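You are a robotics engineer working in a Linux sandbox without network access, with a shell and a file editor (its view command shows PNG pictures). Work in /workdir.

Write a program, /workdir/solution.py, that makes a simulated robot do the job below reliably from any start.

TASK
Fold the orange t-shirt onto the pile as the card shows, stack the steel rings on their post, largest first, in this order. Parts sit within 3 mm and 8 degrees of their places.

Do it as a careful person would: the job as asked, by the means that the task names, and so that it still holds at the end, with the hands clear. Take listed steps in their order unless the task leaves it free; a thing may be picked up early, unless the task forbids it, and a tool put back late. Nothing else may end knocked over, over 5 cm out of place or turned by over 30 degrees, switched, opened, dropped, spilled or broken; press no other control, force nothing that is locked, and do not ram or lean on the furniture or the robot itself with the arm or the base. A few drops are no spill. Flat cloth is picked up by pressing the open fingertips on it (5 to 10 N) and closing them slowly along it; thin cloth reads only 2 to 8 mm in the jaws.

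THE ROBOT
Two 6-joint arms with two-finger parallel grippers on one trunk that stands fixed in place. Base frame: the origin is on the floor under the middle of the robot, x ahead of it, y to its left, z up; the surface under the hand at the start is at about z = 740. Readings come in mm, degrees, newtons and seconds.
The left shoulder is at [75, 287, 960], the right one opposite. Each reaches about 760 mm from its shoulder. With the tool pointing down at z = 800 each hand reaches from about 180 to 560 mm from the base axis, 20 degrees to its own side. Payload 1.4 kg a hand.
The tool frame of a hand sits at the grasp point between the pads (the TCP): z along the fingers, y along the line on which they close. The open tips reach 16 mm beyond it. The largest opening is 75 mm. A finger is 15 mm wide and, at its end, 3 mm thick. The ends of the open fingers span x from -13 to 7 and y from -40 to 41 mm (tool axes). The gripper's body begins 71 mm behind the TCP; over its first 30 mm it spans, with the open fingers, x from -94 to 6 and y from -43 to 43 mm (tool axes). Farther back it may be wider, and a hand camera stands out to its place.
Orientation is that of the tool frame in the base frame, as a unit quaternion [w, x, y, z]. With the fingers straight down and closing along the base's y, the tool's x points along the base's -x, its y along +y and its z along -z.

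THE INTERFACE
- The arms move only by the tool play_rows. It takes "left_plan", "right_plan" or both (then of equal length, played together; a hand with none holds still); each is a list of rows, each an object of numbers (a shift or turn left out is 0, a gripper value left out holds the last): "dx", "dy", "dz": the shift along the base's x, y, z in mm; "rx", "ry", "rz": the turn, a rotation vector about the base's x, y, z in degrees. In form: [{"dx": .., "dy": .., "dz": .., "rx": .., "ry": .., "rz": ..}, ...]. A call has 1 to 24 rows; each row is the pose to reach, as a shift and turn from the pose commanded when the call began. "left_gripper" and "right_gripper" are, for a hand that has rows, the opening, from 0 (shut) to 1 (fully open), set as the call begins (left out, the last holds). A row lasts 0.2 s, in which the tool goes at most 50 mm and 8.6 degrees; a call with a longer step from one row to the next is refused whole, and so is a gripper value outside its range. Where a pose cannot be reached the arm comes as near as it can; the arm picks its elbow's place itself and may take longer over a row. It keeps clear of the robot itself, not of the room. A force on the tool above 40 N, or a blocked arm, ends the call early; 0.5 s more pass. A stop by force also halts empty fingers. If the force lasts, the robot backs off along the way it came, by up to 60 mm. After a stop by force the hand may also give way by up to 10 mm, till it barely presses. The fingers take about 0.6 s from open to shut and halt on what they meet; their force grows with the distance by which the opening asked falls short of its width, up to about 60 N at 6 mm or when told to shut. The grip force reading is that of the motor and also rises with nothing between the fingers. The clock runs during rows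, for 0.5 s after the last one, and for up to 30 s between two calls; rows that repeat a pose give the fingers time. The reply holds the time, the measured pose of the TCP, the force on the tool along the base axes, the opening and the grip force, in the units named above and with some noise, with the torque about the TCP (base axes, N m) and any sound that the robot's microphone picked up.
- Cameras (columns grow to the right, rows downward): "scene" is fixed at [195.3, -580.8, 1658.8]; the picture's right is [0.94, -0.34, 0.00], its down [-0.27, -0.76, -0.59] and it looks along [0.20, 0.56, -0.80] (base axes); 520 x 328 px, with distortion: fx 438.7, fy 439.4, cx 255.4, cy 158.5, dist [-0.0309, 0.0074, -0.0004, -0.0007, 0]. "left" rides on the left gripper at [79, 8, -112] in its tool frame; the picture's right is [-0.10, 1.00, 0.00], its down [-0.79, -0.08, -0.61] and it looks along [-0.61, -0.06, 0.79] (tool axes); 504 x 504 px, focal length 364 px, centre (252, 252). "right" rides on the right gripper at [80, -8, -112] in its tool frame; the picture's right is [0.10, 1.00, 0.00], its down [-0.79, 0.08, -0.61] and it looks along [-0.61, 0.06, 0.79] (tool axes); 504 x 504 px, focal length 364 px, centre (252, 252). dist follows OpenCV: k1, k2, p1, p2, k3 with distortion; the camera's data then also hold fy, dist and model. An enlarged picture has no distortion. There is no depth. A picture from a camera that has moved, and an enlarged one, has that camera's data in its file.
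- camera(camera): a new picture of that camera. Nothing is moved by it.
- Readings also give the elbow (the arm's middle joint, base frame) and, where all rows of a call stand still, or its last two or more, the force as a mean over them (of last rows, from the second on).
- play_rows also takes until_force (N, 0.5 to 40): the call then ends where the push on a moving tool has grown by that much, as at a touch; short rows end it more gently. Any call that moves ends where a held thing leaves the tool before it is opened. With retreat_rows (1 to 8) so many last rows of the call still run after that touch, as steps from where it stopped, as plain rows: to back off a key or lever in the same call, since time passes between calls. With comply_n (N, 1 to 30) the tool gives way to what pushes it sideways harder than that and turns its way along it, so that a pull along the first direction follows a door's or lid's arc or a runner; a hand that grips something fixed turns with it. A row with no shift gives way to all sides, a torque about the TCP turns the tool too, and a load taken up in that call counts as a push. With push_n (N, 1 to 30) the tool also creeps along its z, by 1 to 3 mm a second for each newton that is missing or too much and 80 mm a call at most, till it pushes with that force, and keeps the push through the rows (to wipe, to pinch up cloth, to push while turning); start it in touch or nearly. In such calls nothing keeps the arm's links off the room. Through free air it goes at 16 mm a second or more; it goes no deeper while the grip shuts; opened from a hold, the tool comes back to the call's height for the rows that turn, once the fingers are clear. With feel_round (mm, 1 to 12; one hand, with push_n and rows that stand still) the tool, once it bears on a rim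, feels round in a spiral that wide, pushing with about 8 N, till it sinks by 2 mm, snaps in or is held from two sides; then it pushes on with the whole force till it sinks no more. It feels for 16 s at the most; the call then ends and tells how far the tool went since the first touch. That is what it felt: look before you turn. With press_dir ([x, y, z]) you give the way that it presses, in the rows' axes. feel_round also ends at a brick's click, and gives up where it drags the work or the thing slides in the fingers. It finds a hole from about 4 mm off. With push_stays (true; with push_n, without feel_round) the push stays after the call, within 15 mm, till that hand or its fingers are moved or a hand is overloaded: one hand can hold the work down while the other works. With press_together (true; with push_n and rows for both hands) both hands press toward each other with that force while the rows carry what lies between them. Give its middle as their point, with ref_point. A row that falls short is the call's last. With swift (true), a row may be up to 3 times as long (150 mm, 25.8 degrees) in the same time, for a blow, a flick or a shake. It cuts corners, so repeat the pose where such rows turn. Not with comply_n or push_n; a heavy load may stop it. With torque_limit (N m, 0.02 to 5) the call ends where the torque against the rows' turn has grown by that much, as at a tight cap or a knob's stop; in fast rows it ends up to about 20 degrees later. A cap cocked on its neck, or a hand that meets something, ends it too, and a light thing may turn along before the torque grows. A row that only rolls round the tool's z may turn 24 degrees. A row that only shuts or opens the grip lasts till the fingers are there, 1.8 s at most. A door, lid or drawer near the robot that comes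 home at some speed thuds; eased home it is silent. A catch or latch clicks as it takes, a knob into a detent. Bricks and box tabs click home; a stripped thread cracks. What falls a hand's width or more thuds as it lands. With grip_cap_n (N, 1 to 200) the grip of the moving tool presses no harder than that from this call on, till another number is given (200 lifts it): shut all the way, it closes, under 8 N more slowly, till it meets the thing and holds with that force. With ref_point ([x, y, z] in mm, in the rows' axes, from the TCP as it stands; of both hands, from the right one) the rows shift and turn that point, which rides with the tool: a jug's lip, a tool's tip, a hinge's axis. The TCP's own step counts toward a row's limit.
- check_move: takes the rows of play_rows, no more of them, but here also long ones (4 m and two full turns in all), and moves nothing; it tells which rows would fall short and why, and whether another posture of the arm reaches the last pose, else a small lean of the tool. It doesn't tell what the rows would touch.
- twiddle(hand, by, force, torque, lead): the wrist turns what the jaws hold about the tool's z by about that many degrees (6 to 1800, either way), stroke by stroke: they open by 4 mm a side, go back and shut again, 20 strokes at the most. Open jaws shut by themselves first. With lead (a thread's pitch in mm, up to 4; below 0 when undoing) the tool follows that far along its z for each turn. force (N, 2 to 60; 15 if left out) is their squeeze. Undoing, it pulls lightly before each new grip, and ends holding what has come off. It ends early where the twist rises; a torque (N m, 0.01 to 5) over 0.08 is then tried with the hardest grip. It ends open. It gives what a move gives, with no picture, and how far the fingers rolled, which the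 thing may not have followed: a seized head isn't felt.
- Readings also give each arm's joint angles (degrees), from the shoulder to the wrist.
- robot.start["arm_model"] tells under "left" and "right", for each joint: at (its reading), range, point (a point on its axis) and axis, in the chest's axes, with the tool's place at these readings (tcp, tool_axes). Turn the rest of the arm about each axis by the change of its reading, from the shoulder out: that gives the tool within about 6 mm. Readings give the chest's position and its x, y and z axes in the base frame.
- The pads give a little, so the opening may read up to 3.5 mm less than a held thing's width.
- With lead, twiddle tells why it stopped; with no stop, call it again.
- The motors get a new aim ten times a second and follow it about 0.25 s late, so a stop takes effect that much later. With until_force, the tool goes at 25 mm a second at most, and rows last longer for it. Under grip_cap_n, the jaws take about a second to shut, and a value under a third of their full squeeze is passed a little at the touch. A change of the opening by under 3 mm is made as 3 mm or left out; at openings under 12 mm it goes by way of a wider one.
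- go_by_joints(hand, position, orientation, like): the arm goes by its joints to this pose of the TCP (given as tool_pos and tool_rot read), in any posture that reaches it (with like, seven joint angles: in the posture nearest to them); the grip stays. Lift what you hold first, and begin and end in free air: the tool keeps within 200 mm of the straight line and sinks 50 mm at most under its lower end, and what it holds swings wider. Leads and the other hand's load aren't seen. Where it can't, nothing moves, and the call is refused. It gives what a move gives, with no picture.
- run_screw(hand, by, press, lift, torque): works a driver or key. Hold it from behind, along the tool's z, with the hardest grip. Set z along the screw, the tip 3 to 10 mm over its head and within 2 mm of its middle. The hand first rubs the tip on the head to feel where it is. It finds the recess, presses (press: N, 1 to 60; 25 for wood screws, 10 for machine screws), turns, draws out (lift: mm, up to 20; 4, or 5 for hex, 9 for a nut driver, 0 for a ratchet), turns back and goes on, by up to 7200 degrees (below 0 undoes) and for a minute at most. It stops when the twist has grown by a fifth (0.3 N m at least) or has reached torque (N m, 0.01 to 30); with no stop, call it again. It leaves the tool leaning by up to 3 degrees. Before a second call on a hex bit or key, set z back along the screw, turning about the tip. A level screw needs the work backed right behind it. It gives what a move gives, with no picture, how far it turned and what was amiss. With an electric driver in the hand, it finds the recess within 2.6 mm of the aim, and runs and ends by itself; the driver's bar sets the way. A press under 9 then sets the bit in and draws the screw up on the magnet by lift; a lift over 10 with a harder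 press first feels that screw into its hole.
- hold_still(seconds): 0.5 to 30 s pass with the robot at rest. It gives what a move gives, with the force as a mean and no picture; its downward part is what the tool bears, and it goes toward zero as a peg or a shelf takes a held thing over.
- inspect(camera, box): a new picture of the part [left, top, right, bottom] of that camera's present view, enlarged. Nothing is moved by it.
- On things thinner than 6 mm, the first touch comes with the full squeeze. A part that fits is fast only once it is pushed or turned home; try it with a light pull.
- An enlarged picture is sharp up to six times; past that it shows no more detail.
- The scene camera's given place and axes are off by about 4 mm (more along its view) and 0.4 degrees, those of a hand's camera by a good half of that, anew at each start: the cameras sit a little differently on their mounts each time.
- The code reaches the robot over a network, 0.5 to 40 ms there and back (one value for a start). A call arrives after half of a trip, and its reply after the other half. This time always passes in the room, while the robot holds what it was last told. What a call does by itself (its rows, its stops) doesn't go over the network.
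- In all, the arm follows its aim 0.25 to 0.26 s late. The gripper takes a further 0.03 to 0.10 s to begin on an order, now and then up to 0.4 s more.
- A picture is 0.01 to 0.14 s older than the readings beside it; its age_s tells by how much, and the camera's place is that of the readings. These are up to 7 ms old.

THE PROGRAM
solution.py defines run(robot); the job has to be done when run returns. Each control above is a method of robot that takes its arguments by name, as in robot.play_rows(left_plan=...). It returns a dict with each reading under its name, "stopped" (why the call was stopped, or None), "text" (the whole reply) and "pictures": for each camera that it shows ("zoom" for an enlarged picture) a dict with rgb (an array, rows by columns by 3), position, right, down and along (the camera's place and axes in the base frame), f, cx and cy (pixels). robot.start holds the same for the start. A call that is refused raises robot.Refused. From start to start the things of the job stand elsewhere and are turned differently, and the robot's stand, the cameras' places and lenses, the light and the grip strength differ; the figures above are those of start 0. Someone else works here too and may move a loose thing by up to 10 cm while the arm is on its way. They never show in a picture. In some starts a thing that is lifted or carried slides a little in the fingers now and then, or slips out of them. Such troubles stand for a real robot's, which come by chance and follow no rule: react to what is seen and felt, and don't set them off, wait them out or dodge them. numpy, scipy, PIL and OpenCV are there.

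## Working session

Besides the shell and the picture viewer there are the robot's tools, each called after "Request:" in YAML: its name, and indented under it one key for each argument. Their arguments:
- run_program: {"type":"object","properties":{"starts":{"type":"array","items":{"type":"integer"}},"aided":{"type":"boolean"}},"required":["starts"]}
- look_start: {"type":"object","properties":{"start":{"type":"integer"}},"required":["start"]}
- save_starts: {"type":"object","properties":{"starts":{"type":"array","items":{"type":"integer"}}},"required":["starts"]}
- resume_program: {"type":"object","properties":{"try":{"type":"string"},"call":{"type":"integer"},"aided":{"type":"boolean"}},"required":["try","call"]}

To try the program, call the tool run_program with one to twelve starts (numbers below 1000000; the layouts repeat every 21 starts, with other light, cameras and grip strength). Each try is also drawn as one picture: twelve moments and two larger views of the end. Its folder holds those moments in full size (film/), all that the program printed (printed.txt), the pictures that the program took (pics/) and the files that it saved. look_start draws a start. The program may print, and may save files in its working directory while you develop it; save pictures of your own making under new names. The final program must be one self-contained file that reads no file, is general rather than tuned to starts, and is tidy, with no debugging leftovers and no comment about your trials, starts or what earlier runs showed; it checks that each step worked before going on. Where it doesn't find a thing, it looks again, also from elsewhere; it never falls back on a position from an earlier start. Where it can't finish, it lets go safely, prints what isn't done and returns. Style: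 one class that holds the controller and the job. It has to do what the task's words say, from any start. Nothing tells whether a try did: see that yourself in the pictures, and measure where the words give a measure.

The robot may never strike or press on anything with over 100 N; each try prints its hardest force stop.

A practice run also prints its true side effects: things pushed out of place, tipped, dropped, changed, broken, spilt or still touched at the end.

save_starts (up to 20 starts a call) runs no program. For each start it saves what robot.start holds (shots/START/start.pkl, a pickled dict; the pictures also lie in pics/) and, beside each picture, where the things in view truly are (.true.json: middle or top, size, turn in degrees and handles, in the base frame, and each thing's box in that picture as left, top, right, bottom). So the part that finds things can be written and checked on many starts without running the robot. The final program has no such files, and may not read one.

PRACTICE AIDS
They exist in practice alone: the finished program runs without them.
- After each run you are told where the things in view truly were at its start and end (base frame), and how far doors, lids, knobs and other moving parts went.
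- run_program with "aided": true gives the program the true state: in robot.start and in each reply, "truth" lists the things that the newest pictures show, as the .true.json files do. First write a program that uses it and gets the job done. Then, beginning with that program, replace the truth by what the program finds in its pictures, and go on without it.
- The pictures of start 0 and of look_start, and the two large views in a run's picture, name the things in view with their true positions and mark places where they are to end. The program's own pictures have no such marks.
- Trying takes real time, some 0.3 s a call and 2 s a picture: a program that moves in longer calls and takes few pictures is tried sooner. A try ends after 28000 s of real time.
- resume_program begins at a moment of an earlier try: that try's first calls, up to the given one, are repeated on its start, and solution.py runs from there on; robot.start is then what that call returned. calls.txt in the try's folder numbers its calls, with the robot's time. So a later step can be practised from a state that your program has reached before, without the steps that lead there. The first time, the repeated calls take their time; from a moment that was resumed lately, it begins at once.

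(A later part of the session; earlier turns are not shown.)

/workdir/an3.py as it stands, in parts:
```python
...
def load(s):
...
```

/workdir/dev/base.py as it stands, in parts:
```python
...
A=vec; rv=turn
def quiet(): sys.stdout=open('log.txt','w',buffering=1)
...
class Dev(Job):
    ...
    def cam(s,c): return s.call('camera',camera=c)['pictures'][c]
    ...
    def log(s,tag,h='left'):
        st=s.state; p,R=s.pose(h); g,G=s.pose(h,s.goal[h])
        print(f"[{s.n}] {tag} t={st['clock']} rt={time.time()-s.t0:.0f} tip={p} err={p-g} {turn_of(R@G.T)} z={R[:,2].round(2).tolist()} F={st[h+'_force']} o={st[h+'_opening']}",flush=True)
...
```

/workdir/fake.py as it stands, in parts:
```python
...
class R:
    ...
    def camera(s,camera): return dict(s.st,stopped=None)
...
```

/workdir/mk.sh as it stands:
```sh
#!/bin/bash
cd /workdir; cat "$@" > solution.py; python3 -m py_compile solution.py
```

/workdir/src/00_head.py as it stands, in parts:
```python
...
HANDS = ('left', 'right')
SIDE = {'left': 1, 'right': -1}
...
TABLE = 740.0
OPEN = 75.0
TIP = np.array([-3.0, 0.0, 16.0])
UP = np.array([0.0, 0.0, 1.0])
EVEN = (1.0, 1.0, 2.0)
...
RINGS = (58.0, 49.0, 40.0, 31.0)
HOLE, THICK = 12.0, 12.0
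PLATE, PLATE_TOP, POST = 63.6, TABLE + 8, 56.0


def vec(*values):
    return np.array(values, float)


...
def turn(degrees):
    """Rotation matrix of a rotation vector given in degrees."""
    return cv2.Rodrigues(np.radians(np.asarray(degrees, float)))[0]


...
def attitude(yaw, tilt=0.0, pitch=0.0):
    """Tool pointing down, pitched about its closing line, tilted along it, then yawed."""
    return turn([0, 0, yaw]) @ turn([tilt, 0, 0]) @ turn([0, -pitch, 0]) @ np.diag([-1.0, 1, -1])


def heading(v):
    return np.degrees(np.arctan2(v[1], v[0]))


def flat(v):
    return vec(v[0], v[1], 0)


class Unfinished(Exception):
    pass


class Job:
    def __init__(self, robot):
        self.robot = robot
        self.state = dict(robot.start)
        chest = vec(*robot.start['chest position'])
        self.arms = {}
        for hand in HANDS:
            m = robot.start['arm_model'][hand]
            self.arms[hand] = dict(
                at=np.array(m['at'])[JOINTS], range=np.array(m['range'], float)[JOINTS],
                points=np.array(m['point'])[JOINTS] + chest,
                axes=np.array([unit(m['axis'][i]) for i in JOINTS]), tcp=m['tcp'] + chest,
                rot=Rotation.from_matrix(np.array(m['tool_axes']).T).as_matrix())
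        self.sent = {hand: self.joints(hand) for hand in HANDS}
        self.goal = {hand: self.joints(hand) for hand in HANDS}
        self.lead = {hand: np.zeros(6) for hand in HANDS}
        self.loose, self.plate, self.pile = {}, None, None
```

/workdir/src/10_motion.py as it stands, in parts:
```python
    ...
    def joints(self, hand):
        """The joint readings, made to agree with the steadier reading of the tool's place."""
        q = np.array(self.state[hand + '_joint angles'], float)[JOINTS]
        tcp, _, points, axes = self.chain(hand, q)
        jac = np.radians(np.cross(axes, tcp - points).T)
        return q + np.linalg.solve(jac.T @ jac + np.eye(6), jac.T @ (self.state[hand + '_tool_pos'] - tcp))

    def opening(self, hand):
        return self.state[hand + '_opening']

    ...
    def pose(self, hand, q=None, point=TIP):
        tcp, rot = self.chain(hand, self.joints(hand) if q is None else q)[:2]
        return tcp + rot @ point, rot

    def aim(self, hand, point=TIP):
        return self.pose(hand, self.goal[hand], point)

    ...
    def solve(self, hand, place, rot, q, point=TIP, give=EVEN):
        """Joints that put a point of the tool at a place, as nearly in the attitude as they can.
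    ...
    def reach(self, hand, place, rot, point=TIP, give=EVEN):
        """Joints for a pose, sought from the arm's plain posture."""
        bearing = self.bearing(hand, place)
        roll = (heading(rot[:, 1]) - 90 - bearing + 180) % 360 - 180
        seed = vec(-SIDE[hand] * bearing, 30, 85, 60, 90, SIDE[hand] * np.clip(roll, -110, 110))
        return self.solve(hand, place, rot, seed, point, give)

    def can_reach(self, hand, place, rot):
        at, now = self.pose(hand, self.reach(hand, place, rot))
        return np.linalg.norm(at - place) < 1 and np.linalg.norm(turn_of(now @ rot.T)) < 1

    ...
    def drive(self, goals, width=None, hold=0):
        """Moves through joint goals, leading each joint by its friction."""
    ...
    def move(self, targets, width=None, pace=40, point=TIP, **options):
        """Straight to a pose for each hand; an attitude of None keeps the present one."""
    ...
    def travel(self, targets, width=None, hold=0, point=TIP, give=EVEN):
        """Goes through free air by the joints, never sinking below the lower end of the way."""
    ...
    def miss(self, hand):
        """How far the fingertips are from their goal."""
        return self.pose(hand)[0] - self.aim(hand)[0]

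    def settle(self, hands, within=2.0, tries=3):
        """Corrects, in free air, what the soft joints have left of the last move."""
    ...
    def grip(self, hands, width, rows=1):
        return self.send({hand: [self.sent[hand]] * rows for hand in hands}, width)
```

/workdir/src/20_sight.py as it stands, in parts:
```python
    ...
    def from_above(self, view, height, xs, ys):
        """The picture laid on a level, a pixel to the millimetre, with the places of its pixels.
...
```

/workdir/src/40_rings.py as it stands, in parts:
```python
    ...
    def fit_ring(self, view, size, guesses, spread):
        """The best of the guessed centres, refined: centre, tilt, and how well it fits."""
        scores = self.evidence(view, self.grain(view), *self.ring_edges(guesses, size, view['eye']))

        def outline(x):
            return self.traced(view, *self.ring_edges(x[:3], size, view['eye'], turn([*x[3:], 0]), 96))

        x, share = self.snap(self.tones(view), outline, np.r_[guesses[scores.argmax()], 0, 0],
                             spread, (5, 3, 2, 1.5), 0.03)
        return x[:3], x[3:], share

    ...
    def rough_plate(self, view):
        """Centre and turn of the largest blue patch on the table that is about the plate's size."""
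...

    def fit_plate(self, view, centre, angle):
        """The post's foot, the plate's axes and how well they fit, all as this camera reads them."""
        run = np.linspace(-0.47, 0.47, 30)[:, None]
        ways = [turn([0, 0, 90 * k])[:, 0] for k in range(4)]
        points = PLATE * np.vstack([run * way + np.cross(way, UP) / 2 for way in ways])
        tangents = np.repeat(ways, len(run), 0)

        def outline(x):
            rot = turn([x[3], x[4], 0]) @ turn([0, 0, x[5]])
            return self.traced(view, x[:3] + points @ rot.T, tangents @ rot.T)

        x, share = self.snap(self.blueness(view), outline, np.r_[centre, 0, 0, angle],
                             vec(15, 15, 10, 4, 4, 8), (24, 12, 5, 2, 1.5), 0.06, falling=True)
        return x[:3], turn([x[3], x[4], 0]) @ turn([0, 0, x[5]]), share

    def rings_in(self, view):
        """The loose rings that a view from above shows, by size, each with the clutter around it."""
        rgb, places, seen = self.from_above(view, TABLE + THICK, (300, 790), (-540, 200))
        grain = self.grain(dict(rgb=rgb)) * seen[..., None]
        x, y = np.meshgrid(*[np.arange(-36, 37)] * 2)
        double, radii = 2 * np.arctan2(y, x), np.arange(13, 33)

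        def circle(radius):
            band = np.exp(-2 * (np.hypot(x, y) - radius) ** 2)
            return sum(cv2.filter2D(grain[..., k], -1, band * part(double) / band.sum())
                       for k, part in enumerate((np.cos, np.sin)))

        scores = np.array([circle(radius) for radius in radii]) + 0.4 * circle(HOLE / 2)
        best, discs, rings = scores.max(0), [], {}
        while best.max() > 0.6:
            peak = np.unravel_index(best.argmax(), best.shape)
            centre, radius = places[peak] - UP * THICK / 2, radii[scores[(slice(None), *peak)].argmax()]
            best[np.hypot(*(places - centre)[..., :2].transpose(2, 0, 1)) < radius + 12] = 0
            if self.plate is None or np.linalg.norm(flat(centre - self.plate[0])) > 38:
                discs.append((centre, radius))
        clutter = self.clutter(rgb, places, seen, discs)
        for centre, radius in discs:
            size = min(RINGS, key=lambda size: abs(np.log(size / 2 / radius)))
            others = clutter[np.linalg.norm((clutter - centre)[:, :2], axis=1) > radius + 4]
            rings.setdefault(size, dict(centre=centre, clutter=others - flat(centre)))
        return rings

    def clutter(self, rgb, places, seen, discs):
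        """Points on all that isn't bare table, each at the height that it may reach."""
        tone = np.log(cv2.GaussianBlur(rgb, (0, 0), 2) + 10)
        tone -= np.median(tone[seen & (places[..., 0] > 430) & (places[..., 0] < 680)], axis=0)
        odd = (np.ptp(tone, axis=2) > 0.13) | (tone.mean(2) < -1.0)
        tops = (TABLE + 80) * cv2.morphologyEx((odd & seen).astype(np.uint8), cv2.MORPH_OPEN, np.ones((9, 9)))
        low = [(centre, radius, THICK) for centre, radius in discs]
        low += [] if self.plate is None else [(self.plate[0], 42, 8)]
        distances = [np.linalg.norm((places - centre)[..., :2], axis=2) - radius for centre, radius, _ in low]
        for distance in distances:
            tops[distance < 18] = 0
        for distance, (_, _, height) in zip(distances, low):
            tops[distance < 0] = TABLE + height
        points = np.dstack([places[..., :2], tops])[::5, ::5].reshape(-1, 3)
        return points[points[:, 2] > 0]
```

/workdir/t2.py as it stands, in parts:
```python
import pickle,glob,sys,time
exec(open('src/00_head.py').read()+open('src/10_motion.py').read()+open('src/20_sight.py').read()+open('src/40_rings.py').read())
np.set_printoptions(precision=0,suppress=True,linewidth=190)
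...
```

```bash
cd /workdir; python3 - <<'E'
s=open('src/40_rings.py').read()
a=s.index("    def rings_in(self, view):"); b=s.index("    def clutter(self")
s=s[:a]+'''    def rings_in(self, view, plate):
        """What looks like a loose ring in a view from above, each with the clutter around it."""
        rgb, places, seen = self.from_above(view, TABLE + THICK, (300, 790), (-540, 200))
        grain = self.grain(dict(rgb=rgb)) * seen[..., None]
        x, y = np.meshgrid(*[np.arange(-36, 37)] * 2)
        double, radii = 2 * np.arctan2(y, x), np.arange(13, 33)

        def circle(radius):
            band = np.exp(-2 * (np.hypot(x, y) - radius) ** 2)
            return sum(cv2.filter2D(grain[..., k], -1, band * part(double) / band.sum())
                       for k, part in enumerate((np.cos, np.sin)))

        scores = np.dstack([circle(radius) for radius in radii]) + 0.4 * circle(HOLE / 2)[..., None]
        best, rings = scores.max(2) * (apart(places, plate) > 38), []
        while best.max() > 0.6:
            peak = np.unravel_index(best.argmax(), best.shape)
            size = min(RINGS, key=lambda size: abs(np.log(size / 2 / radii[scores[peak].argmax()])))
            rings.append(dict(centre=places[peak] - UP * THICK / 2, size=size, score=best.max()))
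            best[apart(places, places[peak]) < size / 2 + 12] = 0
        clutter = self.clutter(rgb, places, seen, plate, rings)
        for ring in rings:
            others = apart(clutter, ring['centre']) > ring['size'] / 2 + 2
            ring['clutter'] = clutter[others] - flat(ring['centre'])
        return rings

    @staticmethod
    def clutter(rgb, places, seen, plate, rings):
        """Points on all that isn't bare table, each at the height that it may reach."""
        tone = np.log(cv2.GaussianBlur(rgb, (0, 0), 2) + 10)
        tone -= np.median(tone[seen & (places[..., 0] > 430) & (places[..., 0] < 680)], axis=0)
        odd = ((np.ptp(tone, axis=2) > 0.13) | (tone.mean(2) < -1.0)) & seen
        tops = TALL * cv2.morphologyEx(odd.astype(np.uint8), cv2.MORPH_OPEN, np.ones((9, 9)))
        known = [(ring['centre'], ring['size'] / 2, TABLE + THICK) for ring in rings]
        known += [(plate, 40, PLATE_TOP), (plate, RINGS[0] / 2, PLATE_TOP + 36), (plate, 7, PLATE_TOP + POST)]
        for centre, radius, _ in known:
            tops[apart(places, centre) < radius + 18] = 0
        for centre, radius, top in known:
            tops[apart(places, centre) < radius] = top
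        points = np.dstack([places[..., :2], tops])[::5, ::5].reshape(-1, 3)
        return points[points[:, 2] > 0]

    def survey(self, viewpoints):
        """Looks over the post and the rings with the right hand's camera."""
        self.park('left')
        views = []
        for x, y in viewpoints:
            self.travel({'right': (vec(x, y, 975), attitude(0))}, 0, hold=1)
            view = self.look('right')
            plate = self.rough_plate(view)
            views.append((view, plate))
            self.plate = self.plate or plate
        self.loose = [] if self.plate is None else [
            ring for view, plate in views for ring in self.rings_in(view, (plate or self.plate)[0])]

    # --------------------------------------------------------- stacking rings

    def room(self, place, rot, width, clutter):
        """The least gap between the hand, with its fingertips at a place, and what stands around."""
        shell = [(x, side * (width / 2 + 3 + 0.3 * back), 16 - back) for back in np.linspace(0, 87, 8)
                 for x in (7, -3 - 0.45 * back, -13 - 0.93 * back) for side in (1, -1)]
        shell += [(x, y, -71) for x in (-94, -44, 6) for y in (-25, 0, 25)]
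        shell += [(x, y, z) for x in (30, 62, 98) for y in (-26, 0, 26) for z in (-95, -130)]
        points = place + (shell - TIP) @ rot.T
        centre, axes = self.pile
        pile = [centre + axes @ (u, v, TALL + 10) for u in np.linspace(-125, 125, 26)
                for v in np.linspace(-105, 105, 22)]
        things = np.vstack([clutter, pile])
        things = things[apart(things, place) < 200]
        gaps = np.maximum(apart(points[:, None], things), points[:, None, 2] - things[:, 2])
        return gaps.min(initial=100)

    def grasp_for(self, hand, centre, size, clutter, leans=(0, 14, 22, 30, 38, 46)):
        """Room, lean and attitude of the most upright grasp that the hand has room for."""
        place, bearing, best = flat(centre) + (TABLE + 3) * UP, self.bearing(hand, centre), None
        beyond = place + 10 * turn([0, 0, bearing])[:, 0]
        for lean in leans:
            for swing in (0, 20, -20, 40, -40, 60, -60, 80, -80, 100, -100):
                rot = attitude(bearing + swing, 0, lean)
                if self.can_reach(hand, beyond, rot):
                    grasp = self.room(place, rot, min(size + 22, OPEN), clutter), lean, rot
                    if grasp[0] > 12:
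                        return grasp
                    best = grasp if best is None or grasp[0] > best[0] + 2 else best
        return best

    def ring_near(self, hand, size, centre, span):
        """The ring of this size that lies on the table about here, as the hand's camera sees it."""
        steps = np.linspace(-span, span, 2 * span // 3 * 2 + 1)
        guesses = flat(centre) + [(x, y, TABLE + THICK / 2) for x in steps for y in steps]
        found, _, share = self.fit_ring(self.look(hand), size, guesses, vec(6, 6, 5, 4, 4))
        return found if share > 0.5 and abs(found[2] - TABLE - THICK / 2) < 14 else None

    def rise(self, hand):
        self.move({hand: (flat(self.aim(hand)[0]) + CARRY * UP, None)}, pace=25)

    def holds(self, hand, size):
        return abs(self.opening(hand) - size + 1.5) < 3.5

    def pick_ring(self, hand, size, centre, lean, rot):
        """Takes a ring off the table, looking at it twice on the way down."""
        over = rot @ (TIP - (-4 + 0.12 * lean, 0, 12))
        self.travel({hand: (flat(centre + over) + CARRY * UP, rot)}, min(size + 22, OPEN), hold=1)
        centre = self.ring_near(hand, size, centre, 45)
        if centre is not None:
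            self.move({hand: (flat(centre + over) + (TABLE + 34) * UP, rot)}, pace=25, hold=1)
            self.settle([hand], 3)
            centre = self.ring_near(hand, size, centre, 18)
        if centre is None:
            self.rise(hand)
            return False
        self.touch_down({hand: (flat(centre + over) + (TABLE + 0.17 * lean) * UP, rot)}, 2)
        self.grip([hand], 0, 2)
        if not self.holds(hand, size):
            self.grip([hand], OPEN, 2)
        self.rise(hand)
        return self.holds(hand, size)

    def bring_near(self, hand, size, lean):
        """Puts the held ring down left of the pile, where the right hand can take it upright."""
        others = [ring for ring in self.loose if ring['size'] != size] + [dict(centre=self.plate[0])]
        clutter = np.array([flat(ring['centre']) + (x, y, TALL if len(ring) == 1 else TABLE + THICK)
                            for ring in others for x in (-30, 0, 30) for y in (-30, 0, 30)])
        spots = [vec(x, self.pile[0][1] + y, TABLE + THICK / 2)
                 for x in range(310, 440, 30) for y in range(165, 320, 30)]
        for spot in sorted(spots, key=lambda spot: apart(spot, self.plate[0])):
            if apart(clutter, spot).min() < 60:
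                continue
            down = self.grasp_for(hand, spot, size, clutter, [lean])
            up = self.grasp_for('right', spot, size, clutter, [0])
            if down and up and min(down[0], up[0]) > 12:
                break
        else:
            raise Unfinished('no free place to take a ring afresh')
        over = down[2] @ (TIP - (-4 + 0.12 * lean, 0, 12))
        self.travel({hand: (flat(spot + over) + CARRY * UP, down[2])})
        if not self.holds(hand, size):
            return False
        self.move({hand: (flat(spot + over) + (TABLE + 25) * UP, down[2])}, pace=25)
        self.touch_down({hand: (flat(spot + over) + (TABLE + 0.17 * lean) * UP, down[2])}, 2)
        self.grip([hand], min(size + 22, OPEN), 2)
        self.rise(hand)
        self.park('left')
        return self.pick_ring('right', size, spot, 0, up[2])

    def sight_post(self):
        """Finds the post from close by, in the attitude in which the rings will go onto it."""
        foot, angle = self.plate
        rot = self.grasp_for('right', foot, RINGS[0], np.zeros((0, 3)), [0])[2]
        self.travel({'right': (flat(foot) + CARRY * UP, rot)}, OPEN, hold=1)
        foot, angle = self.rough_plate(self.look('right')) or self.plate
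        self.move({'right': (foot + (POST + 20) * UP, rot)}, pace=25, hold=1)
        view = self.look('right', CLOSE_UP)
        foot, angle = self.rough_plate(view) or (foot, angle)
        foot, axes, share = self.fit_plate(view, foot, turn([0, 0, angle]), 4)
        self.rise('right')
        if share < 0.6:
            raise Unfinished('the post was not found')
        self.plate, self.post = (foot, angle), (foot, axes, rot)

    def sight_hole(self, size):
        """The lower mouth of the held ring's hole in the tool, the way from it to the post's top,
        and the ring's tilt against the plate."""
        view = self.look('right', CLOSE_UP)
        tcp, rot = self.pose('right', point=np.zeros(3))
        foot, axes, plate_share = self.fit_plate(view, *self.post[:2], 1.5)
        guesses = tcp + [(x, y, z) for x in range(-22, 12) for y in range(-4, 5) for z in range(0, 26)] @ rot.T
        centre, tilt, ring_share = self.fit_ring(view, size, guesses, vec(4, 4, 4, 5, 5))
        if min(plate_share, ring_share) < 0.4:
            return None
        normal = turn([*tilt, 0])[:, 2]
        mouth = centre - normal * THICK / 2
        level = turn(np.degrees(np.cross(axes[:, 2], UP)))
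        self.post = foot, axes, self.post[2]
        return ((mouth - tcp) @ rot, level @ (foot + POST * axes[:, 2] - mouth),
                np.degrees(np.cross(normal, axes[:, 2])))

    def step_to(self, place, rot, point):
        self.goal['right'] = self.solve('right', place, rot, self.goal['right'], point)
        return self.creep(['right'])

    def thread_ring(self, size, seat):
        """Lowers the held ring over the post, by sight, and leaves it at its seat."""
        hand, (foot, _, rot), mouth = 'right', self.post, vec(-5, 0, 18)
        top = foot + POST * UP
        self.travel({hand: (flat(top) + CARRY * UP, rot)}, point=mouth)
        for _ in range(4):
            self.move({hand: (top + 20 * UP, rot)}, pace=20, point=mouth, hold=1)
            self.settle([hand], 4, 2)
            for gap in (11, 6, 3, 3, 3, None):
                seen = self.sight_hole(size) if self.holds(hand, size) else None
                if seen is None:
                    break
                mouth, way, tilt = seen
                top = self.pose(hand, point=mouth)[0] + way
                if gap is None or (way[2] > -8 and np.hypot(*way[:2]) < 1.2):
                    break
                if gap == 11 and np.linalg.norm(tilt) > 3:
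                    rot = turn(tilt * min(1, 10 / np.linalg.norm(tilt))) @ rot
                self.step_to(top + gap * UP, rot, mouth)
            if not self.holds(hand, size):
                break
            if seen is None:
                continue
            for depth in (2, 7, 13):
                self.step_to(top - depth * UP, rot, mouth)
            seen = self.sight_hole(size) if self.holds(hand, size) else None
            if seen is not None and seen[1][2] > 6 and np.hypot(*seen[1][:2]) < 3.5:
                top = self.pose(hand, point=seen[0])[0] + seen[1]
                self.move({hand: (top - (POST - seat - 1) * UP, rot)}, pace=8, point=seen[0], hold=1)
                self.grip([hand], min(size + 16, OPEN), 2)
                break
        self.rise(hand)

    def is_stacked(self, size, seat):
        """Whether a ring of this size lies level on the post at its seat."""
        foot, axes, rot = self.post
        self.move({'right': (foot + (POST + 35) * UP, rot)}, OPEN, hold=1)
        view = self.look('right', CLOSE_UP)
        foot, axes, _ = self.fit_plate(view, foot, axes, 1.5)
        place = foot + (seat + THICK / 2) * axes[:, 2]
        guesses = place + [(x, y, 0) for x in range(-3, 4) for y in range(-3, 4)]
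        centre, _, share = self.fit_ring(view, size, guesses, vec(3, 3, 3, 3, 3))
        self.rise('right')
        return share > 0.45 and np.linalg.norm(centre - place) < 6

    def stack_ring(self, size, seat):
        found = [ring for ring in self.loose if ring['size'] == size
                 and not any(apart(ring['centre'], wrong) < 25 for wrong in self.wrong)]
        if not found:
            return False
        ring = max(found, key=lambda ring: ring['score'])
        clutter = ring['clutter'] + flat(ring['centre'])
        grasps = {hand: self.grasp_for(hand, ring['centre'], size, clutter) for hand in HANDS}
        costs = {hand: grasp[1] + 10 * (hand == 'left') + 5 * max(12 - grasp[0], 0)
                 for hand, grasp in grasps.items() if grasp}
        if not costs:
            raise Unfinished('a ring lies out of reach')
        hand = min(costs, key=costs.get)
        _, lean, rot = grasps[hand]
        self.park('right' if hand == 'left' else 'left')
        if not self.pick_ring(hand, size, ring['centre'], lean, rot):
            self.wrong = [ring['centre']] if not self.wrong else []
            return False
        if (lean or hand == 'left') and not self.bring_near(hand, size, lean):
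            return False
        self.thread_ring(size, seat)
        if self.holds('right', size):
            if not self.bring_near('right', size, 0):
                return False
            self.thread_ring(size, seat)
        if self.holds('right', size):
            raise Unfinished('a ring does not go onto the post')
        return self.is_stacked(size, seat)

    def stack_rings(self):
        viewpoints = [[(400, -80), (400, -260)], [(430, -170), (370, 0), (380, -330)]]
        for tried in range(2):
            if self.plate is None:
                self.survey(viewpoints[tried])
        if self.plate is None:
            raise Unfinished('the post was not found')
        self.sight_post()
        for count, size in enumerate(RINGS):
            self.wrong = []
            for tried in range(6):
                if self.stack_ring(size, count * THICK):
                    break
                self.survey(viewpoints[tried % 2])
            else:
                raise Unfinished(f'the {size:.0f} mm ring is not on the post')
            self.loose = [ring for ring in self.loose if ring['size'] != size]
'''
s=s.replace('''    def fit_plate(self, view, centre, angle):''','''    def fit_plate(self, view, centre, axes, doubt):''')
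s=s.replace('''            rot = turn([x[3], x[4], 0]) @ turn([0, 0, x[5]])
''','''            rot = turn(x[3:]) @ axes
''')
s=s.replace('''np.r_[centre, 0, 0, angle],
                             vec(15, 15, 10, 4, 4, 8), (24, 12, 5, 2, 1.5), 0.06, falling=True)
        return x[:3], turn([x[3], x[4], 0]) @ turn([0, 0, x[5]]), share''','''np.r_[centre, 0, 0, 0],
                             vec(15, 15, 10, doubt, doubt, 2 * doubt), (36, 16, 6, 3, 2), 0.05, falling=True)
        return x[:3], turn(x[3:]) @ axes, share''')
s=s.replace("spread, (5, 3, 2, 1.5), 0.03)","spread, (6, 3, 2, 2), 0.03)")
open('src/40_rings.py','w').write(s)
s=open('src/00_head.py').read()
s=s.replace("PLATE, PLATE_TOP, POST = 63.6, TABLE + 8, 56.0\n","PLATE, PLATE_TOP, POST = 63.6, TABLE + 8, 56.0\nTALL, CARRY = TABLE + 80, TABLE + 120\nCLOSE_UP = (85, 0, 420, 335)\n")
s=s.replace("class Unfinished","def apart(a, b):\n    \"\"\"Distance as seen from above.\"\"\"\n    return np.linalg.norm(a[..., :2] - b[..., :2], axis=-1)\n\n\nclass Unfinished")
s=s.replace("self.loose, self.plate, self.pile = {}, None, None","self.loose, self.wrong = [], []\n        self.pile = self.plate = self.post = None")
open('src/00_head.py','w').write(s)
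E
cat >> src/10_motion.py <<'E'

    def park(self, hand):
        place = vec(270, 330 * SIDE[hand], 960)
        if np.linalg.norm(self.aim(hand)[0] - place) > 20:
            self.travel({hand: (place, attitude(0))})

    def touch_down(self, targets, force, give=EVEN):
        """Lowers the fingertips onto a surface about here, till they bear on it with about this force."""
        yields = {hand: max(2.5, 1.7 * force * (apart(place, self.arms[hand]['points'][0]) / 500) ** 1.5)
                  for hand, (place, _) in targets.items()}
        self.move({hand: (place - yields[hand] * UP, rot) for hand, (place, rot) in targets.items()},
                  pace=9, hold=1, give=give)
        for _ in range(3):
            extra = {hand: yields[hand] - self.miss(hand)[2] for hand in targets}
            off = [hand for hand in targets if not -5 < extra[hand] < 0.3 * yields[hand]]
            for hand in off:
                place = self.aim(hand)[0] - np.clip(extra[hand] + 1, -8, 6) * UP
                self.goal[hand] = self.solve(hand, place, targets[hand][1], self.goal[hand], give=give)
            if not off or not self.drive({hand: [self.goal[hand]] for hand in off}, hold=1):
                break
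E
cat > dev/r2.py <<'E'
H='right'
class R2(Dev):
    def keep(s,name,view): 
        s.k+=1; pickle.dump(dict(view,rgb=view['rgb'].astype(np.uint8),rot=s.pose(H)[1],truth=s.state.get('truth'),post=s.post,opening=s.opening(H)),open(f'v{s.k:03d}_{name}.pkl','wb'))
    def look(s,c,box=None):
        v=Job.look(s,c,box); s.keep('zoom' if box else c,v); return v
    def tr(s,size): return [A(*t['centre'],t['tilt']) for t in s.state.get('truth',[]) if 'ring' in t['name'] and t['size'][0]==size]
    def survey(s,vp):
        Job.survey(s,vp); print('survey',s.plate,[(int(r['size']),r['centre'][:2].astype(int).tolist(),round(float(r['score']),2)) for r in s.loose])
    def fit_ring(s,v,size,*a):
        r=Job.fit_ring(s,v,size,*a); print(f'  ring v{s.k}',r[0],r[1],round(r[2],2),'true',s.tr(size)); return r
    def fit_plate(s,*a):
        r=Job.fit_plate(s,*a); print('  plate',r[0],np.degrees(r[1][:2,2]),round(r[2],2)); return r
    def sight_hole(s,size):
        r=Job.sight_hole(s,size)
        if r: t=s.tr(size); print('  HOLE mouth',r[0],'way',r[1],'tilt',r[2],'miss',s.miss(H),'F',s.state['right_force'],'TOP',t and t[0][:3]+r[1]-6*UP)
        return r
    def creep(s,hands):
        h=hands[0]; a=s.goal[h]-s.joints(h); r=Job.creep(s,hands)
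        print('    creep',np.round(a*100).astype(int),np.round((s.goal[h]-s.joints(h))*100).astype(int),s.miss(h)); return r
    def pick_ring(s,hand,size,c,lean,rot):
        print('PICK',hand,size,c,lean,round(heading(rot[:,1])-90-s.bearing(hand,c))); r=Job.pick_ring(s,hand,size,c,lean,rot); s.log(f'picked {r}',hand); return r
    def touch_down(s,t,*a,**k):
        Job.touch_down(s,t,*a,**k)
        for h in t: s.log('down',h)
    def is_stacked(s,*a):
        r=Job.is_stacked(s,*a); s.log(f'STACKED {a} {r}',H); return r
def run(robot):
    quiet(); b=R2(robot); b.k=0
    b.park('left'); b.travel({H:(A(300,-200,990),attitude(0))},0); b.cam(H); T=b.state['truth']; b.cam('scene')
    t=max([t for t in T+b.state['truth']+robot.start['truth'] if t['name'].startswith('folded')],key=lambda t:t['centre'][2]); b.pile=(A(*t['centre'][:2],0),rv([0,0,t['yaw']+90]))
    try: b.stack_rings()
    except Unfinished as e: print('UNFINISHED',e)
E
./mk.sh src/00_head.py src/10_motion.py src/20_sight.py src/40_rings.py dev/base.py dev/r2.py; python3 - <<'E'
import pickle,time
exec(open('/workdir/solution.py').read())
class R: start=pickle.load(open('/workdir/shots/0/start.pkl','rb'))
j=Job(R()); pk=pickle.load(open('/workdir/runs/012_start0/s0.pkl','rb')); v=j.view(pk,pk['tcp']); j.plate=j.rough_plate(v); j.pile=(vec(288,-175,0),np.eye(3))
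for r in j.rings_in(v,j.plate[0]):
    t=time.time(); g=[j.grasp_for(h,r['centre'],r['size'],r['clutter']+flat(r['centre'])) for h in HANDS]; print(r['centre'],r['size'],r['score'],[x and (x[0],x[1],heading(x[2][:,1])-90) for x in g],time.time()-t)
print(j.grasp_for('right',j.plate[0],58,np.zeros((0,3)),[0]))
E
```

```text
[ 549. -168.  746.] 58.0 1.2832974 [(np.float64(2.7712530134826117), 46, np.float64(-43.742664902554985)), (np.float64(13.455247807195775), 0, np.float64(-264.87983006222237))] 0.8477375507354736
[ 489. -252.  746.] 40.0 1.2341936 [None, (np.float64(17.642069270171856), 0, np.float64(6.398833329766163))] 0.6976950168609619
[594. -42. 746.] 49.0 1.1354945 [(np.float64(12.316904641114169), 46, np.float64(-52.63477128998251)), (np.float64(18.62881982007275), 30, np.float64(45.80023100829689))] 0.8461751937866211
[ 608. -244.  746.] 31.0 0.61731446 [None, (np.float64(22.366334155950902), 22, np.float64(5.846195621685837))] 3.5103228092193604
(np.float64(19.607191577579876), 0, array([[-0.1, -1. ,  0. ],
       [-1. ,  0.1,  0. ],
       [ 0. ,  0. , -1. ]]))
```

```bash
cd /workdir; ls; wc -l src/* dev/*; cat src/00_head.py src/10_motion.py
```

```text
__pycache__
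an1.py
an2.py
an3.py
an4.py
an5.py
an6.py
an7.py
an8.py
an9.py
cal_l.pkl
dev
fake.py
grid.py
ik1.py
ik2.py
ik3.py
mk.sh
mont.py
pics
reach.py
reach2.py
runs
shots
solution.py
src
start0
t1.py
t2.py
tab.py
tab2.py
widths.py
   81 src/00_head.py
  229 src/10_motion.py
  105 src/20_sight.py
  329 src/40_rings.py
   38 dev/base.py
   22 dev/e1.py
   29 dev/e2.py
   27 dev/e3.py
   52 dev/e4.py
  122 dev/e5.py
   24 dev/e6.py
    8 dev/e7.py
   14 dev/e8.py
   96 dev/lib.py
   77 dev/mot.py
   47 dev/r1.py
   33 dev/r2.py
   39 dev/vis.py
   49 dev/x.py
   77 dev/y.py
 1498 total
"""Folds the t-shirt onto the pile, then stacks the rings on their post."""
import cv2
import numpy as np
from scipy.optimize import least_squares
from scipy.spatial.transform import Rotation

HANDS = ('left', 'right')
SIDE = {'left': 1, 'right': -1}
JOINTS = [0, 1, 3, 4, 5, 6]
ROW = ('dx', 'dy', 'dz', 'rx', 'ry', 'rz')
TABLE = 740.0
OPEN = 75.0
TIP = np.array([-3.0, 0.0, 16.0])
UP = np.array([0.0, 0.0, 1.0])
EVEN = (1.0, 1.0, 2.0)
LEVEL = (2.5, 0.6, 2.0)

RINGS = (58.0, 49.0, 40.0, 31.0)
HOLE, THICK = 12.0, 12.0
PLATE, PLATE_TOP, POST = 63.6, TABLE + 8, 56.0
TALL, CARRY = TABLE + 80, TABLE + 120
CLOSE_UP = (85, 0, 420, 335)


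def vec(*values):
    return np.array(values, float)


def unit(v):
    return np.asarray(v, float) / np.linalg.norm(v)


def turn(degrees):
    """Rotation matrix of a rotation vector given in degrees."""
    return cv2.Rodrigues(np.radians(np.asarray(degrees, float)))[0]


def turn_of(matrix):
    return np.degrees(Rotation.from_matrix(matrix).as_rotvec())


def attitude(yaw, tilt=0.0, pitch=0.0):
    """Tool pointing down, pitched about its closing line, tilted along it, then yawed."""
    return turn([0, 0, yaw]) @ turn([tilt, 0, 0]) @ turn([0, -pitch, 0]) @ np.diag([-1.0, 1, -1])


def heading(v):
    return np.degrees(np.arctan2(v[1], v[0]))


def flat(v):
    return vec(v[0], v[1], 0)


def apart(a, b):
    """Distance as seen from above."""
    return np.linalg.norm(a[..., :2] - b[..., :2], axis=-1)


class Unfinished(Exception):
    pass


class Job:
    def __init__(self, robot):
        self.robot = robot
        self.state = dict(robot.start)
        chest = vec(*robot.start['chest position'])
        self.arms = {}
        for hand in HANDS:
            m = robot.start['arm_model'][hand]
            self.arms[hand] = dict(
                at=np.array(m['at'])[JOINTS], range=np.array(m['range'], float)[JOINTS],
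                points=np.array(m['point'])[JOINTS] + chest,
                axes=np.array([unit(m['axis'][i]) for i in JOINTS]), tcp=m['tcp'] + chest,
                rot=Rotation.from_matrix(np.array(m['tool_axes']).T).as_matrix())
        self.sent = {hand: self.joints(hand) for hand in HANDS}
        self.goal = {hand: self.joints(hand) for hand in HANDS}
        self.lead = {hand: np.zeros(6) for hand in HANDS}
        self.loose, self.wrong = [], []
        self.pile = self.plate = self.post = None

    # ------------------------------------------------------------------- arms

    def call(self, name, **arguments):
        reply = getattr(self.robot, name)(**arguments)
        self.state.update(reply)
        return reply

    def joints(self, hand):
        """The joint readings, made to agree with the steadier reading of the tool's place."""
        q = np.array(self.state[hand + '_joint angles'], float)[JOINTS]
        tcp, _, points, axes = self.chain(hand, q)
        jac = np.radians(np.cross(axes, tcp - points).T)
        return q + np.linalg.solve(jac.T @ jac + np.eye(6), jac.T @ (self.state[hand + '_tool_pos'] - tcp))

    def opening(self, hand):
        return self.state[hand + '_opening']

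    def chain(self, hand, q):
        """TCP, tool axes, and a point on and the direction of every joint axis."""
        arm = self.arms[hand]
        rot, shift, points, axes = np.eye(3), np.zeros(3), [], []
        for point, axis, angle in zip(arm['points'], arm['axes'], q - arm['at']):
            points.append(rot @ point + shift)
            axes.append(rot @ axis)
            step = turn(axis * angle)
            shift = shift + rot @ (point - step @ point)
            rot = rot @ step
        return rot @ arm['tcp'] + shift, rot @ arm['rot'], np.array(points), np.array(axes)

    def pose(self, hand, q=None, point=TIP):
        tcp, rot = self.chain(hand, self.joints(hand) if q is None else q)[:2]
        return tcp + rot @ point, rot

    def aim(self, hand, point=TIP):
        return self.pose(hand, self.goal[hand], point)

    def bearing(self, hand, place):
        return heading(place - self.arms[hand]['points'][0])

    def solve(self, hand, place, rot, q, point=TIP, give=EVEN):
        """Joints that put a point of the tool at a place, as nearly in the attitude as they can.

        give weighs a miss about the tool's x, y and z."""
        low, high = (self.arms[hand]['range'] + [3, -3]).T
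        low[2], low[4], high[4] = 35, 18, 162
        q = np.clip(q, low, high)
        weight = 12 * np.array(give)[:, None] * rot.T
        for _ in range(60):
            tcp, now, points, axes = self.chain(hand, q)
            at = tcp + now @ point
            miss = np.r_[place - at, weight @ cv2.Rodrigues(rot @ now.T)[0].ravel()]
            jac = np.vstack([np.cross(axes, at - points).T, weight @ axes.T])
            free = np.ones(6, bool)
            for _ in range(3):
                j = jac * free
                step = np.degrees(np.linalg.solve(j.T @ j + 4 * np.eye(6), j.T @ miss))
                stuck = ((q <= low) & (step < 0)) | ((q >= high) & (step > 0))
                if not stuck.any():
                    break
                free &= ~stuck
            size = np.abs(step).max()
            q = np.clip(q + step * min(1, 12 / max(size, 1e-9)), low, high)
            if size < 0.01:
                break
        return q

    def reach(self, hand, place, rot, point=TIP, give=EVEN):
        """Joints for a pose, sought from the arm's plain posture."""
        bearing = self.bearing(hand, place)
        roll = (heading(rot[:, 1]) - 90 - bearing + 180) % 360 - 180
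        seed = vec(-SIDE[hand] * bearing, 30, 85, 60, 90, SIDE[hand] * np.clip(roll, -110, 110))
        return self.solve(hand, place, rot, seed, point, give)

    def can_reach(self, hand, place, rot):
        at, now = self.pose(hand, self.reach(hand, place, rot))
        return np.linalg.norm(at - place) < 1 and np.linalg.norm(turn_of(now @ rot.T)) < 1

    @staticmethod
    def friction(q):
        """How far each joint's command must lead for it to move down, and up."""
        lift = max(q[1], -10)
        return (-vec(0.3, 0.65 + 0.03 * lift, 1.2, 1.1, 1.0, 1.2),
                vec(0.3, 1.05 + 0.011 * lift, 1.0, 1.2, 1.0, 1.2))

    def shift(self, hand, start, end):
        """The row that takes the tool from one set of joints to another."""
        (a, ra), (b, rb) = self.chain(hand, start)[:2], self.chain(hand, end)[:2]
        return np.r_[b - a, turn_of(rb @ ra.T)]

    def split(self, start, end):
        """Joint commands from one to another, for each hand, in steps that a row can take."""
        moves = [self.shift(hand, start[hand], end[hand]) for hand in end]
        if all(np.linalg.norm(m[:3]) < 49 and np.linalg.norm(m[3:]) < 8.4 for m in moves):
            return [end]
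        middle = {hand: (start[hand] + end[hand]) / 2 for hand in end}
        return self.split(start, middle) + self.split(middle, end)

    def send(self, rows, width=None):
        """Plays joint commands, a list for each hand. False if the call was stopped."""
        steps = [self.sent]
        for step in zip(*rows.values()):
            steps += self.split(steps[-1], dict(zip(rows, step)))
        grips = {} if width is None else {
            hand + '_gripper': float(np.clip(width / OPEN, 0, 1)) for hand in rows}
        for first in range(1, len(steps), 24):
            part = steps[first:first + 24]
            plans = {hand + '_plan': [dict(zip(ROW, map(float, self.shift(hand, self.sent[hand], step[hand]))))
                                      for step in part] for hand in rows}
            reply = self.call('play_rows', **plans, **grips)
            self.sent = dict(self.sent, **part[-1])
            for hand in rows:
                if reply['stopped']:
                    self.goal[hand], self.lead[hand] = self.joints(hand), np.zeros(6)
                if reply['stopped'] or hand + ' hand out of reach' in reply['text']:
                    self.resync(hand)
            if reply['stopped']:
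                return False
        return True

    def resync(self, hand):
        """In free air the command lies ahead of the joints by no more than their friction."""
        self.sent[hand] = self.joints(hand) + self.lead[hand]

    def drive(self, goals, width=None, hold=0):
        """Moves through joint goals, leading each joint by its friction."""
        rows = {}
        for hand, way in goals.items():
            q = self.joints(hand)
            lead, rows[hand] = self.sent[hand] - q, []
            low, high = (self.arms[hand]['range'] + [0.3, -0.3]).T
            for goal in way:
                lead = np.clip(lead + 8 * (goal - q), *self.friction(goal))
                rows[hand].append(np.clip(goal + lead, low, high))
                q = goal
            rows[hand] += rows[hand][-1:] * hold
            self.goal[hand], self.lead[hand] = way[-1], lead
        return self.send(rows, width)

    def follow(self, paths, width=None, hold=0, point=TIP, give=EVEN):
        """Takes a point of each tool through its list of poses, one to a row."""
        goals = {}
        for hand, poses in paths.items():
            q, goals[hand] = self.goal[hand], []
            for place, rot in poses:
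                q = self.solve(hand, place, rot, q, point, give)
                goals[hand].append(q)
        return self.drive(goals, width, hold)

    def move(self, targets, width=None, pace=40, point=TIP, **options):
        """Straight to a pose for each hand; an attitude of None keeps the present one."""
        ends = {}
        for hand, (place, rot) in targets.items():
            start, now = self.aim(hand, point)
            ends[hand] = start, now, place - start, turn_of((now if rot is None else rot) @ now.T)
        n = int(np.ceil(max(max(np.linalg.norm(way) / pace, np.linalg.norm(swing) / 7.5, 1)
                            for _, _, way, swing in ends.values())))
        paths = {hand: [(start + way * k / n, turn(swing * k / n) @ now) for k in range(1, n + 1)]
                 for hand, (start, now, way, swing) in ends.items()}
        return self.follow(paths, width, point=point, **options)

    def move_by(self, hands, way, width=None, **options):
        return self.move({hand: (self.aim(hand)[0] + way, None) for hand in hands}, width, **options)

    def travel(self, targets, width=None, hold=0, point=TIP, give=EVEN):
        """Goes through free air by the joints, never sinking below the lower end of the way."""
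        ends = {hand: (self.goal[hand], self.reach(hand, place, rot, point, give))
                for hand, (place, rot) in targets.items()}
        n = int(np.ceil(max(max(np.linalg.norm(self.shift(hand, a, b)[:3]) / 40,
                                np.abs(b - a).max() / 7, 1) for hand, (a, b) in ends.items())))
        goals = {hand: [] for hand in ends}
        for hand, (start, end) in ends.items():
            low, high = self.pose(hand, start)[0][2], self.pose(hand, end)[0][2]
            for k in range(1, n):
                q = start + (end - start) * k / n
                at, now = self.pose(hand, q)
                at[2] = low + (high - low) * k / n
                goals[hand].append(self.solve(hand, at, now, q))
            goals[hand].append(end)
        return self.drive(goals, width, hold)

    def creep(self, hands):
        """One exact step to the goal: each joint takes up its slack and then moves by its miss."""
        rows = {}
        for hand in hands:
            q, lead = self.joints(hand), self.lead[hand]
            miss = self.goal[hand] - q
            wanted = np.abs(miss) > vec(0.04, 0.05, 0.06, 0.1, 0.1, 0.3)
            low, high = self.friction(q)
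            slack = 0.8 * wanted * (np.where(miss > 0, high, low) - lead)
            rows[hand] = [self.sent[hand] + wanted * miss + slack] * 2
            self.lead[hand] = lead + slack
        return self.send(rows)

    def miss(self, hand):
        """How far the fingertips are from their goal."""
        return self.pose(hand)[0] - self.aim(hand)[0]

    def settle(self, hands, within=2.0, tries=3):
        """Corrects, in free air, what the soft joints have left of the last move."""
        for _ in range(tries):
            off = [hand for hand in hands if np.linalg.norm(self.miss(hand)) > within]
            if not off or not self.creep(off):
                break
        for hand in hands:
            self.resync(hand)

    def grip(self, hands, width, rows=1):
        return self.send({hand: [self.sent[hand]] * rows for hand in hands}, width)

    def park(self, hand):
        place = vec(270, 330 * SIDE[hand], 960)
        if np.linalg.norm(self.aim(hand)[0] - place) > 20:
            self.travel({hand: (place, attitude(0))})

    def touch_down(self, targets, force, give=EVEN):
        """Lowers the fingertips onto a surface about here, till they bear on it with about this force."""
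        yields = {hand: max(2.5, 1.7 * force * (apart(place, self.arms[hand]['points'][0]) / 500) ** 1.5)
                  for hand, (place, _) in targets.items()}
        self.move({hand: (place - yields[hand] * UP, rot) for hand, (place, rot) in targets.items()},
                  pace=9, hold=1, give=give)
        for _ in range(3):
            extra = {hand: yields[hand] - self.miss(hand)[2] for hand in targets}
            off = [hand for hand in targets if not -5 < extra[hand] < 0.3 * yields[hand]]
            for hand in off:
                place = self.aim(hand)[0] - np.clip(extra[hand] + 1, -8, 6) * UP
                self.goal[hand] = self.solve(hand, place, targets[hand][1], self.goal[hand], give=give)
            if not off or not self.drive({hand: [self.goal[hand]] for hand in off}, hold=1):
                break
```

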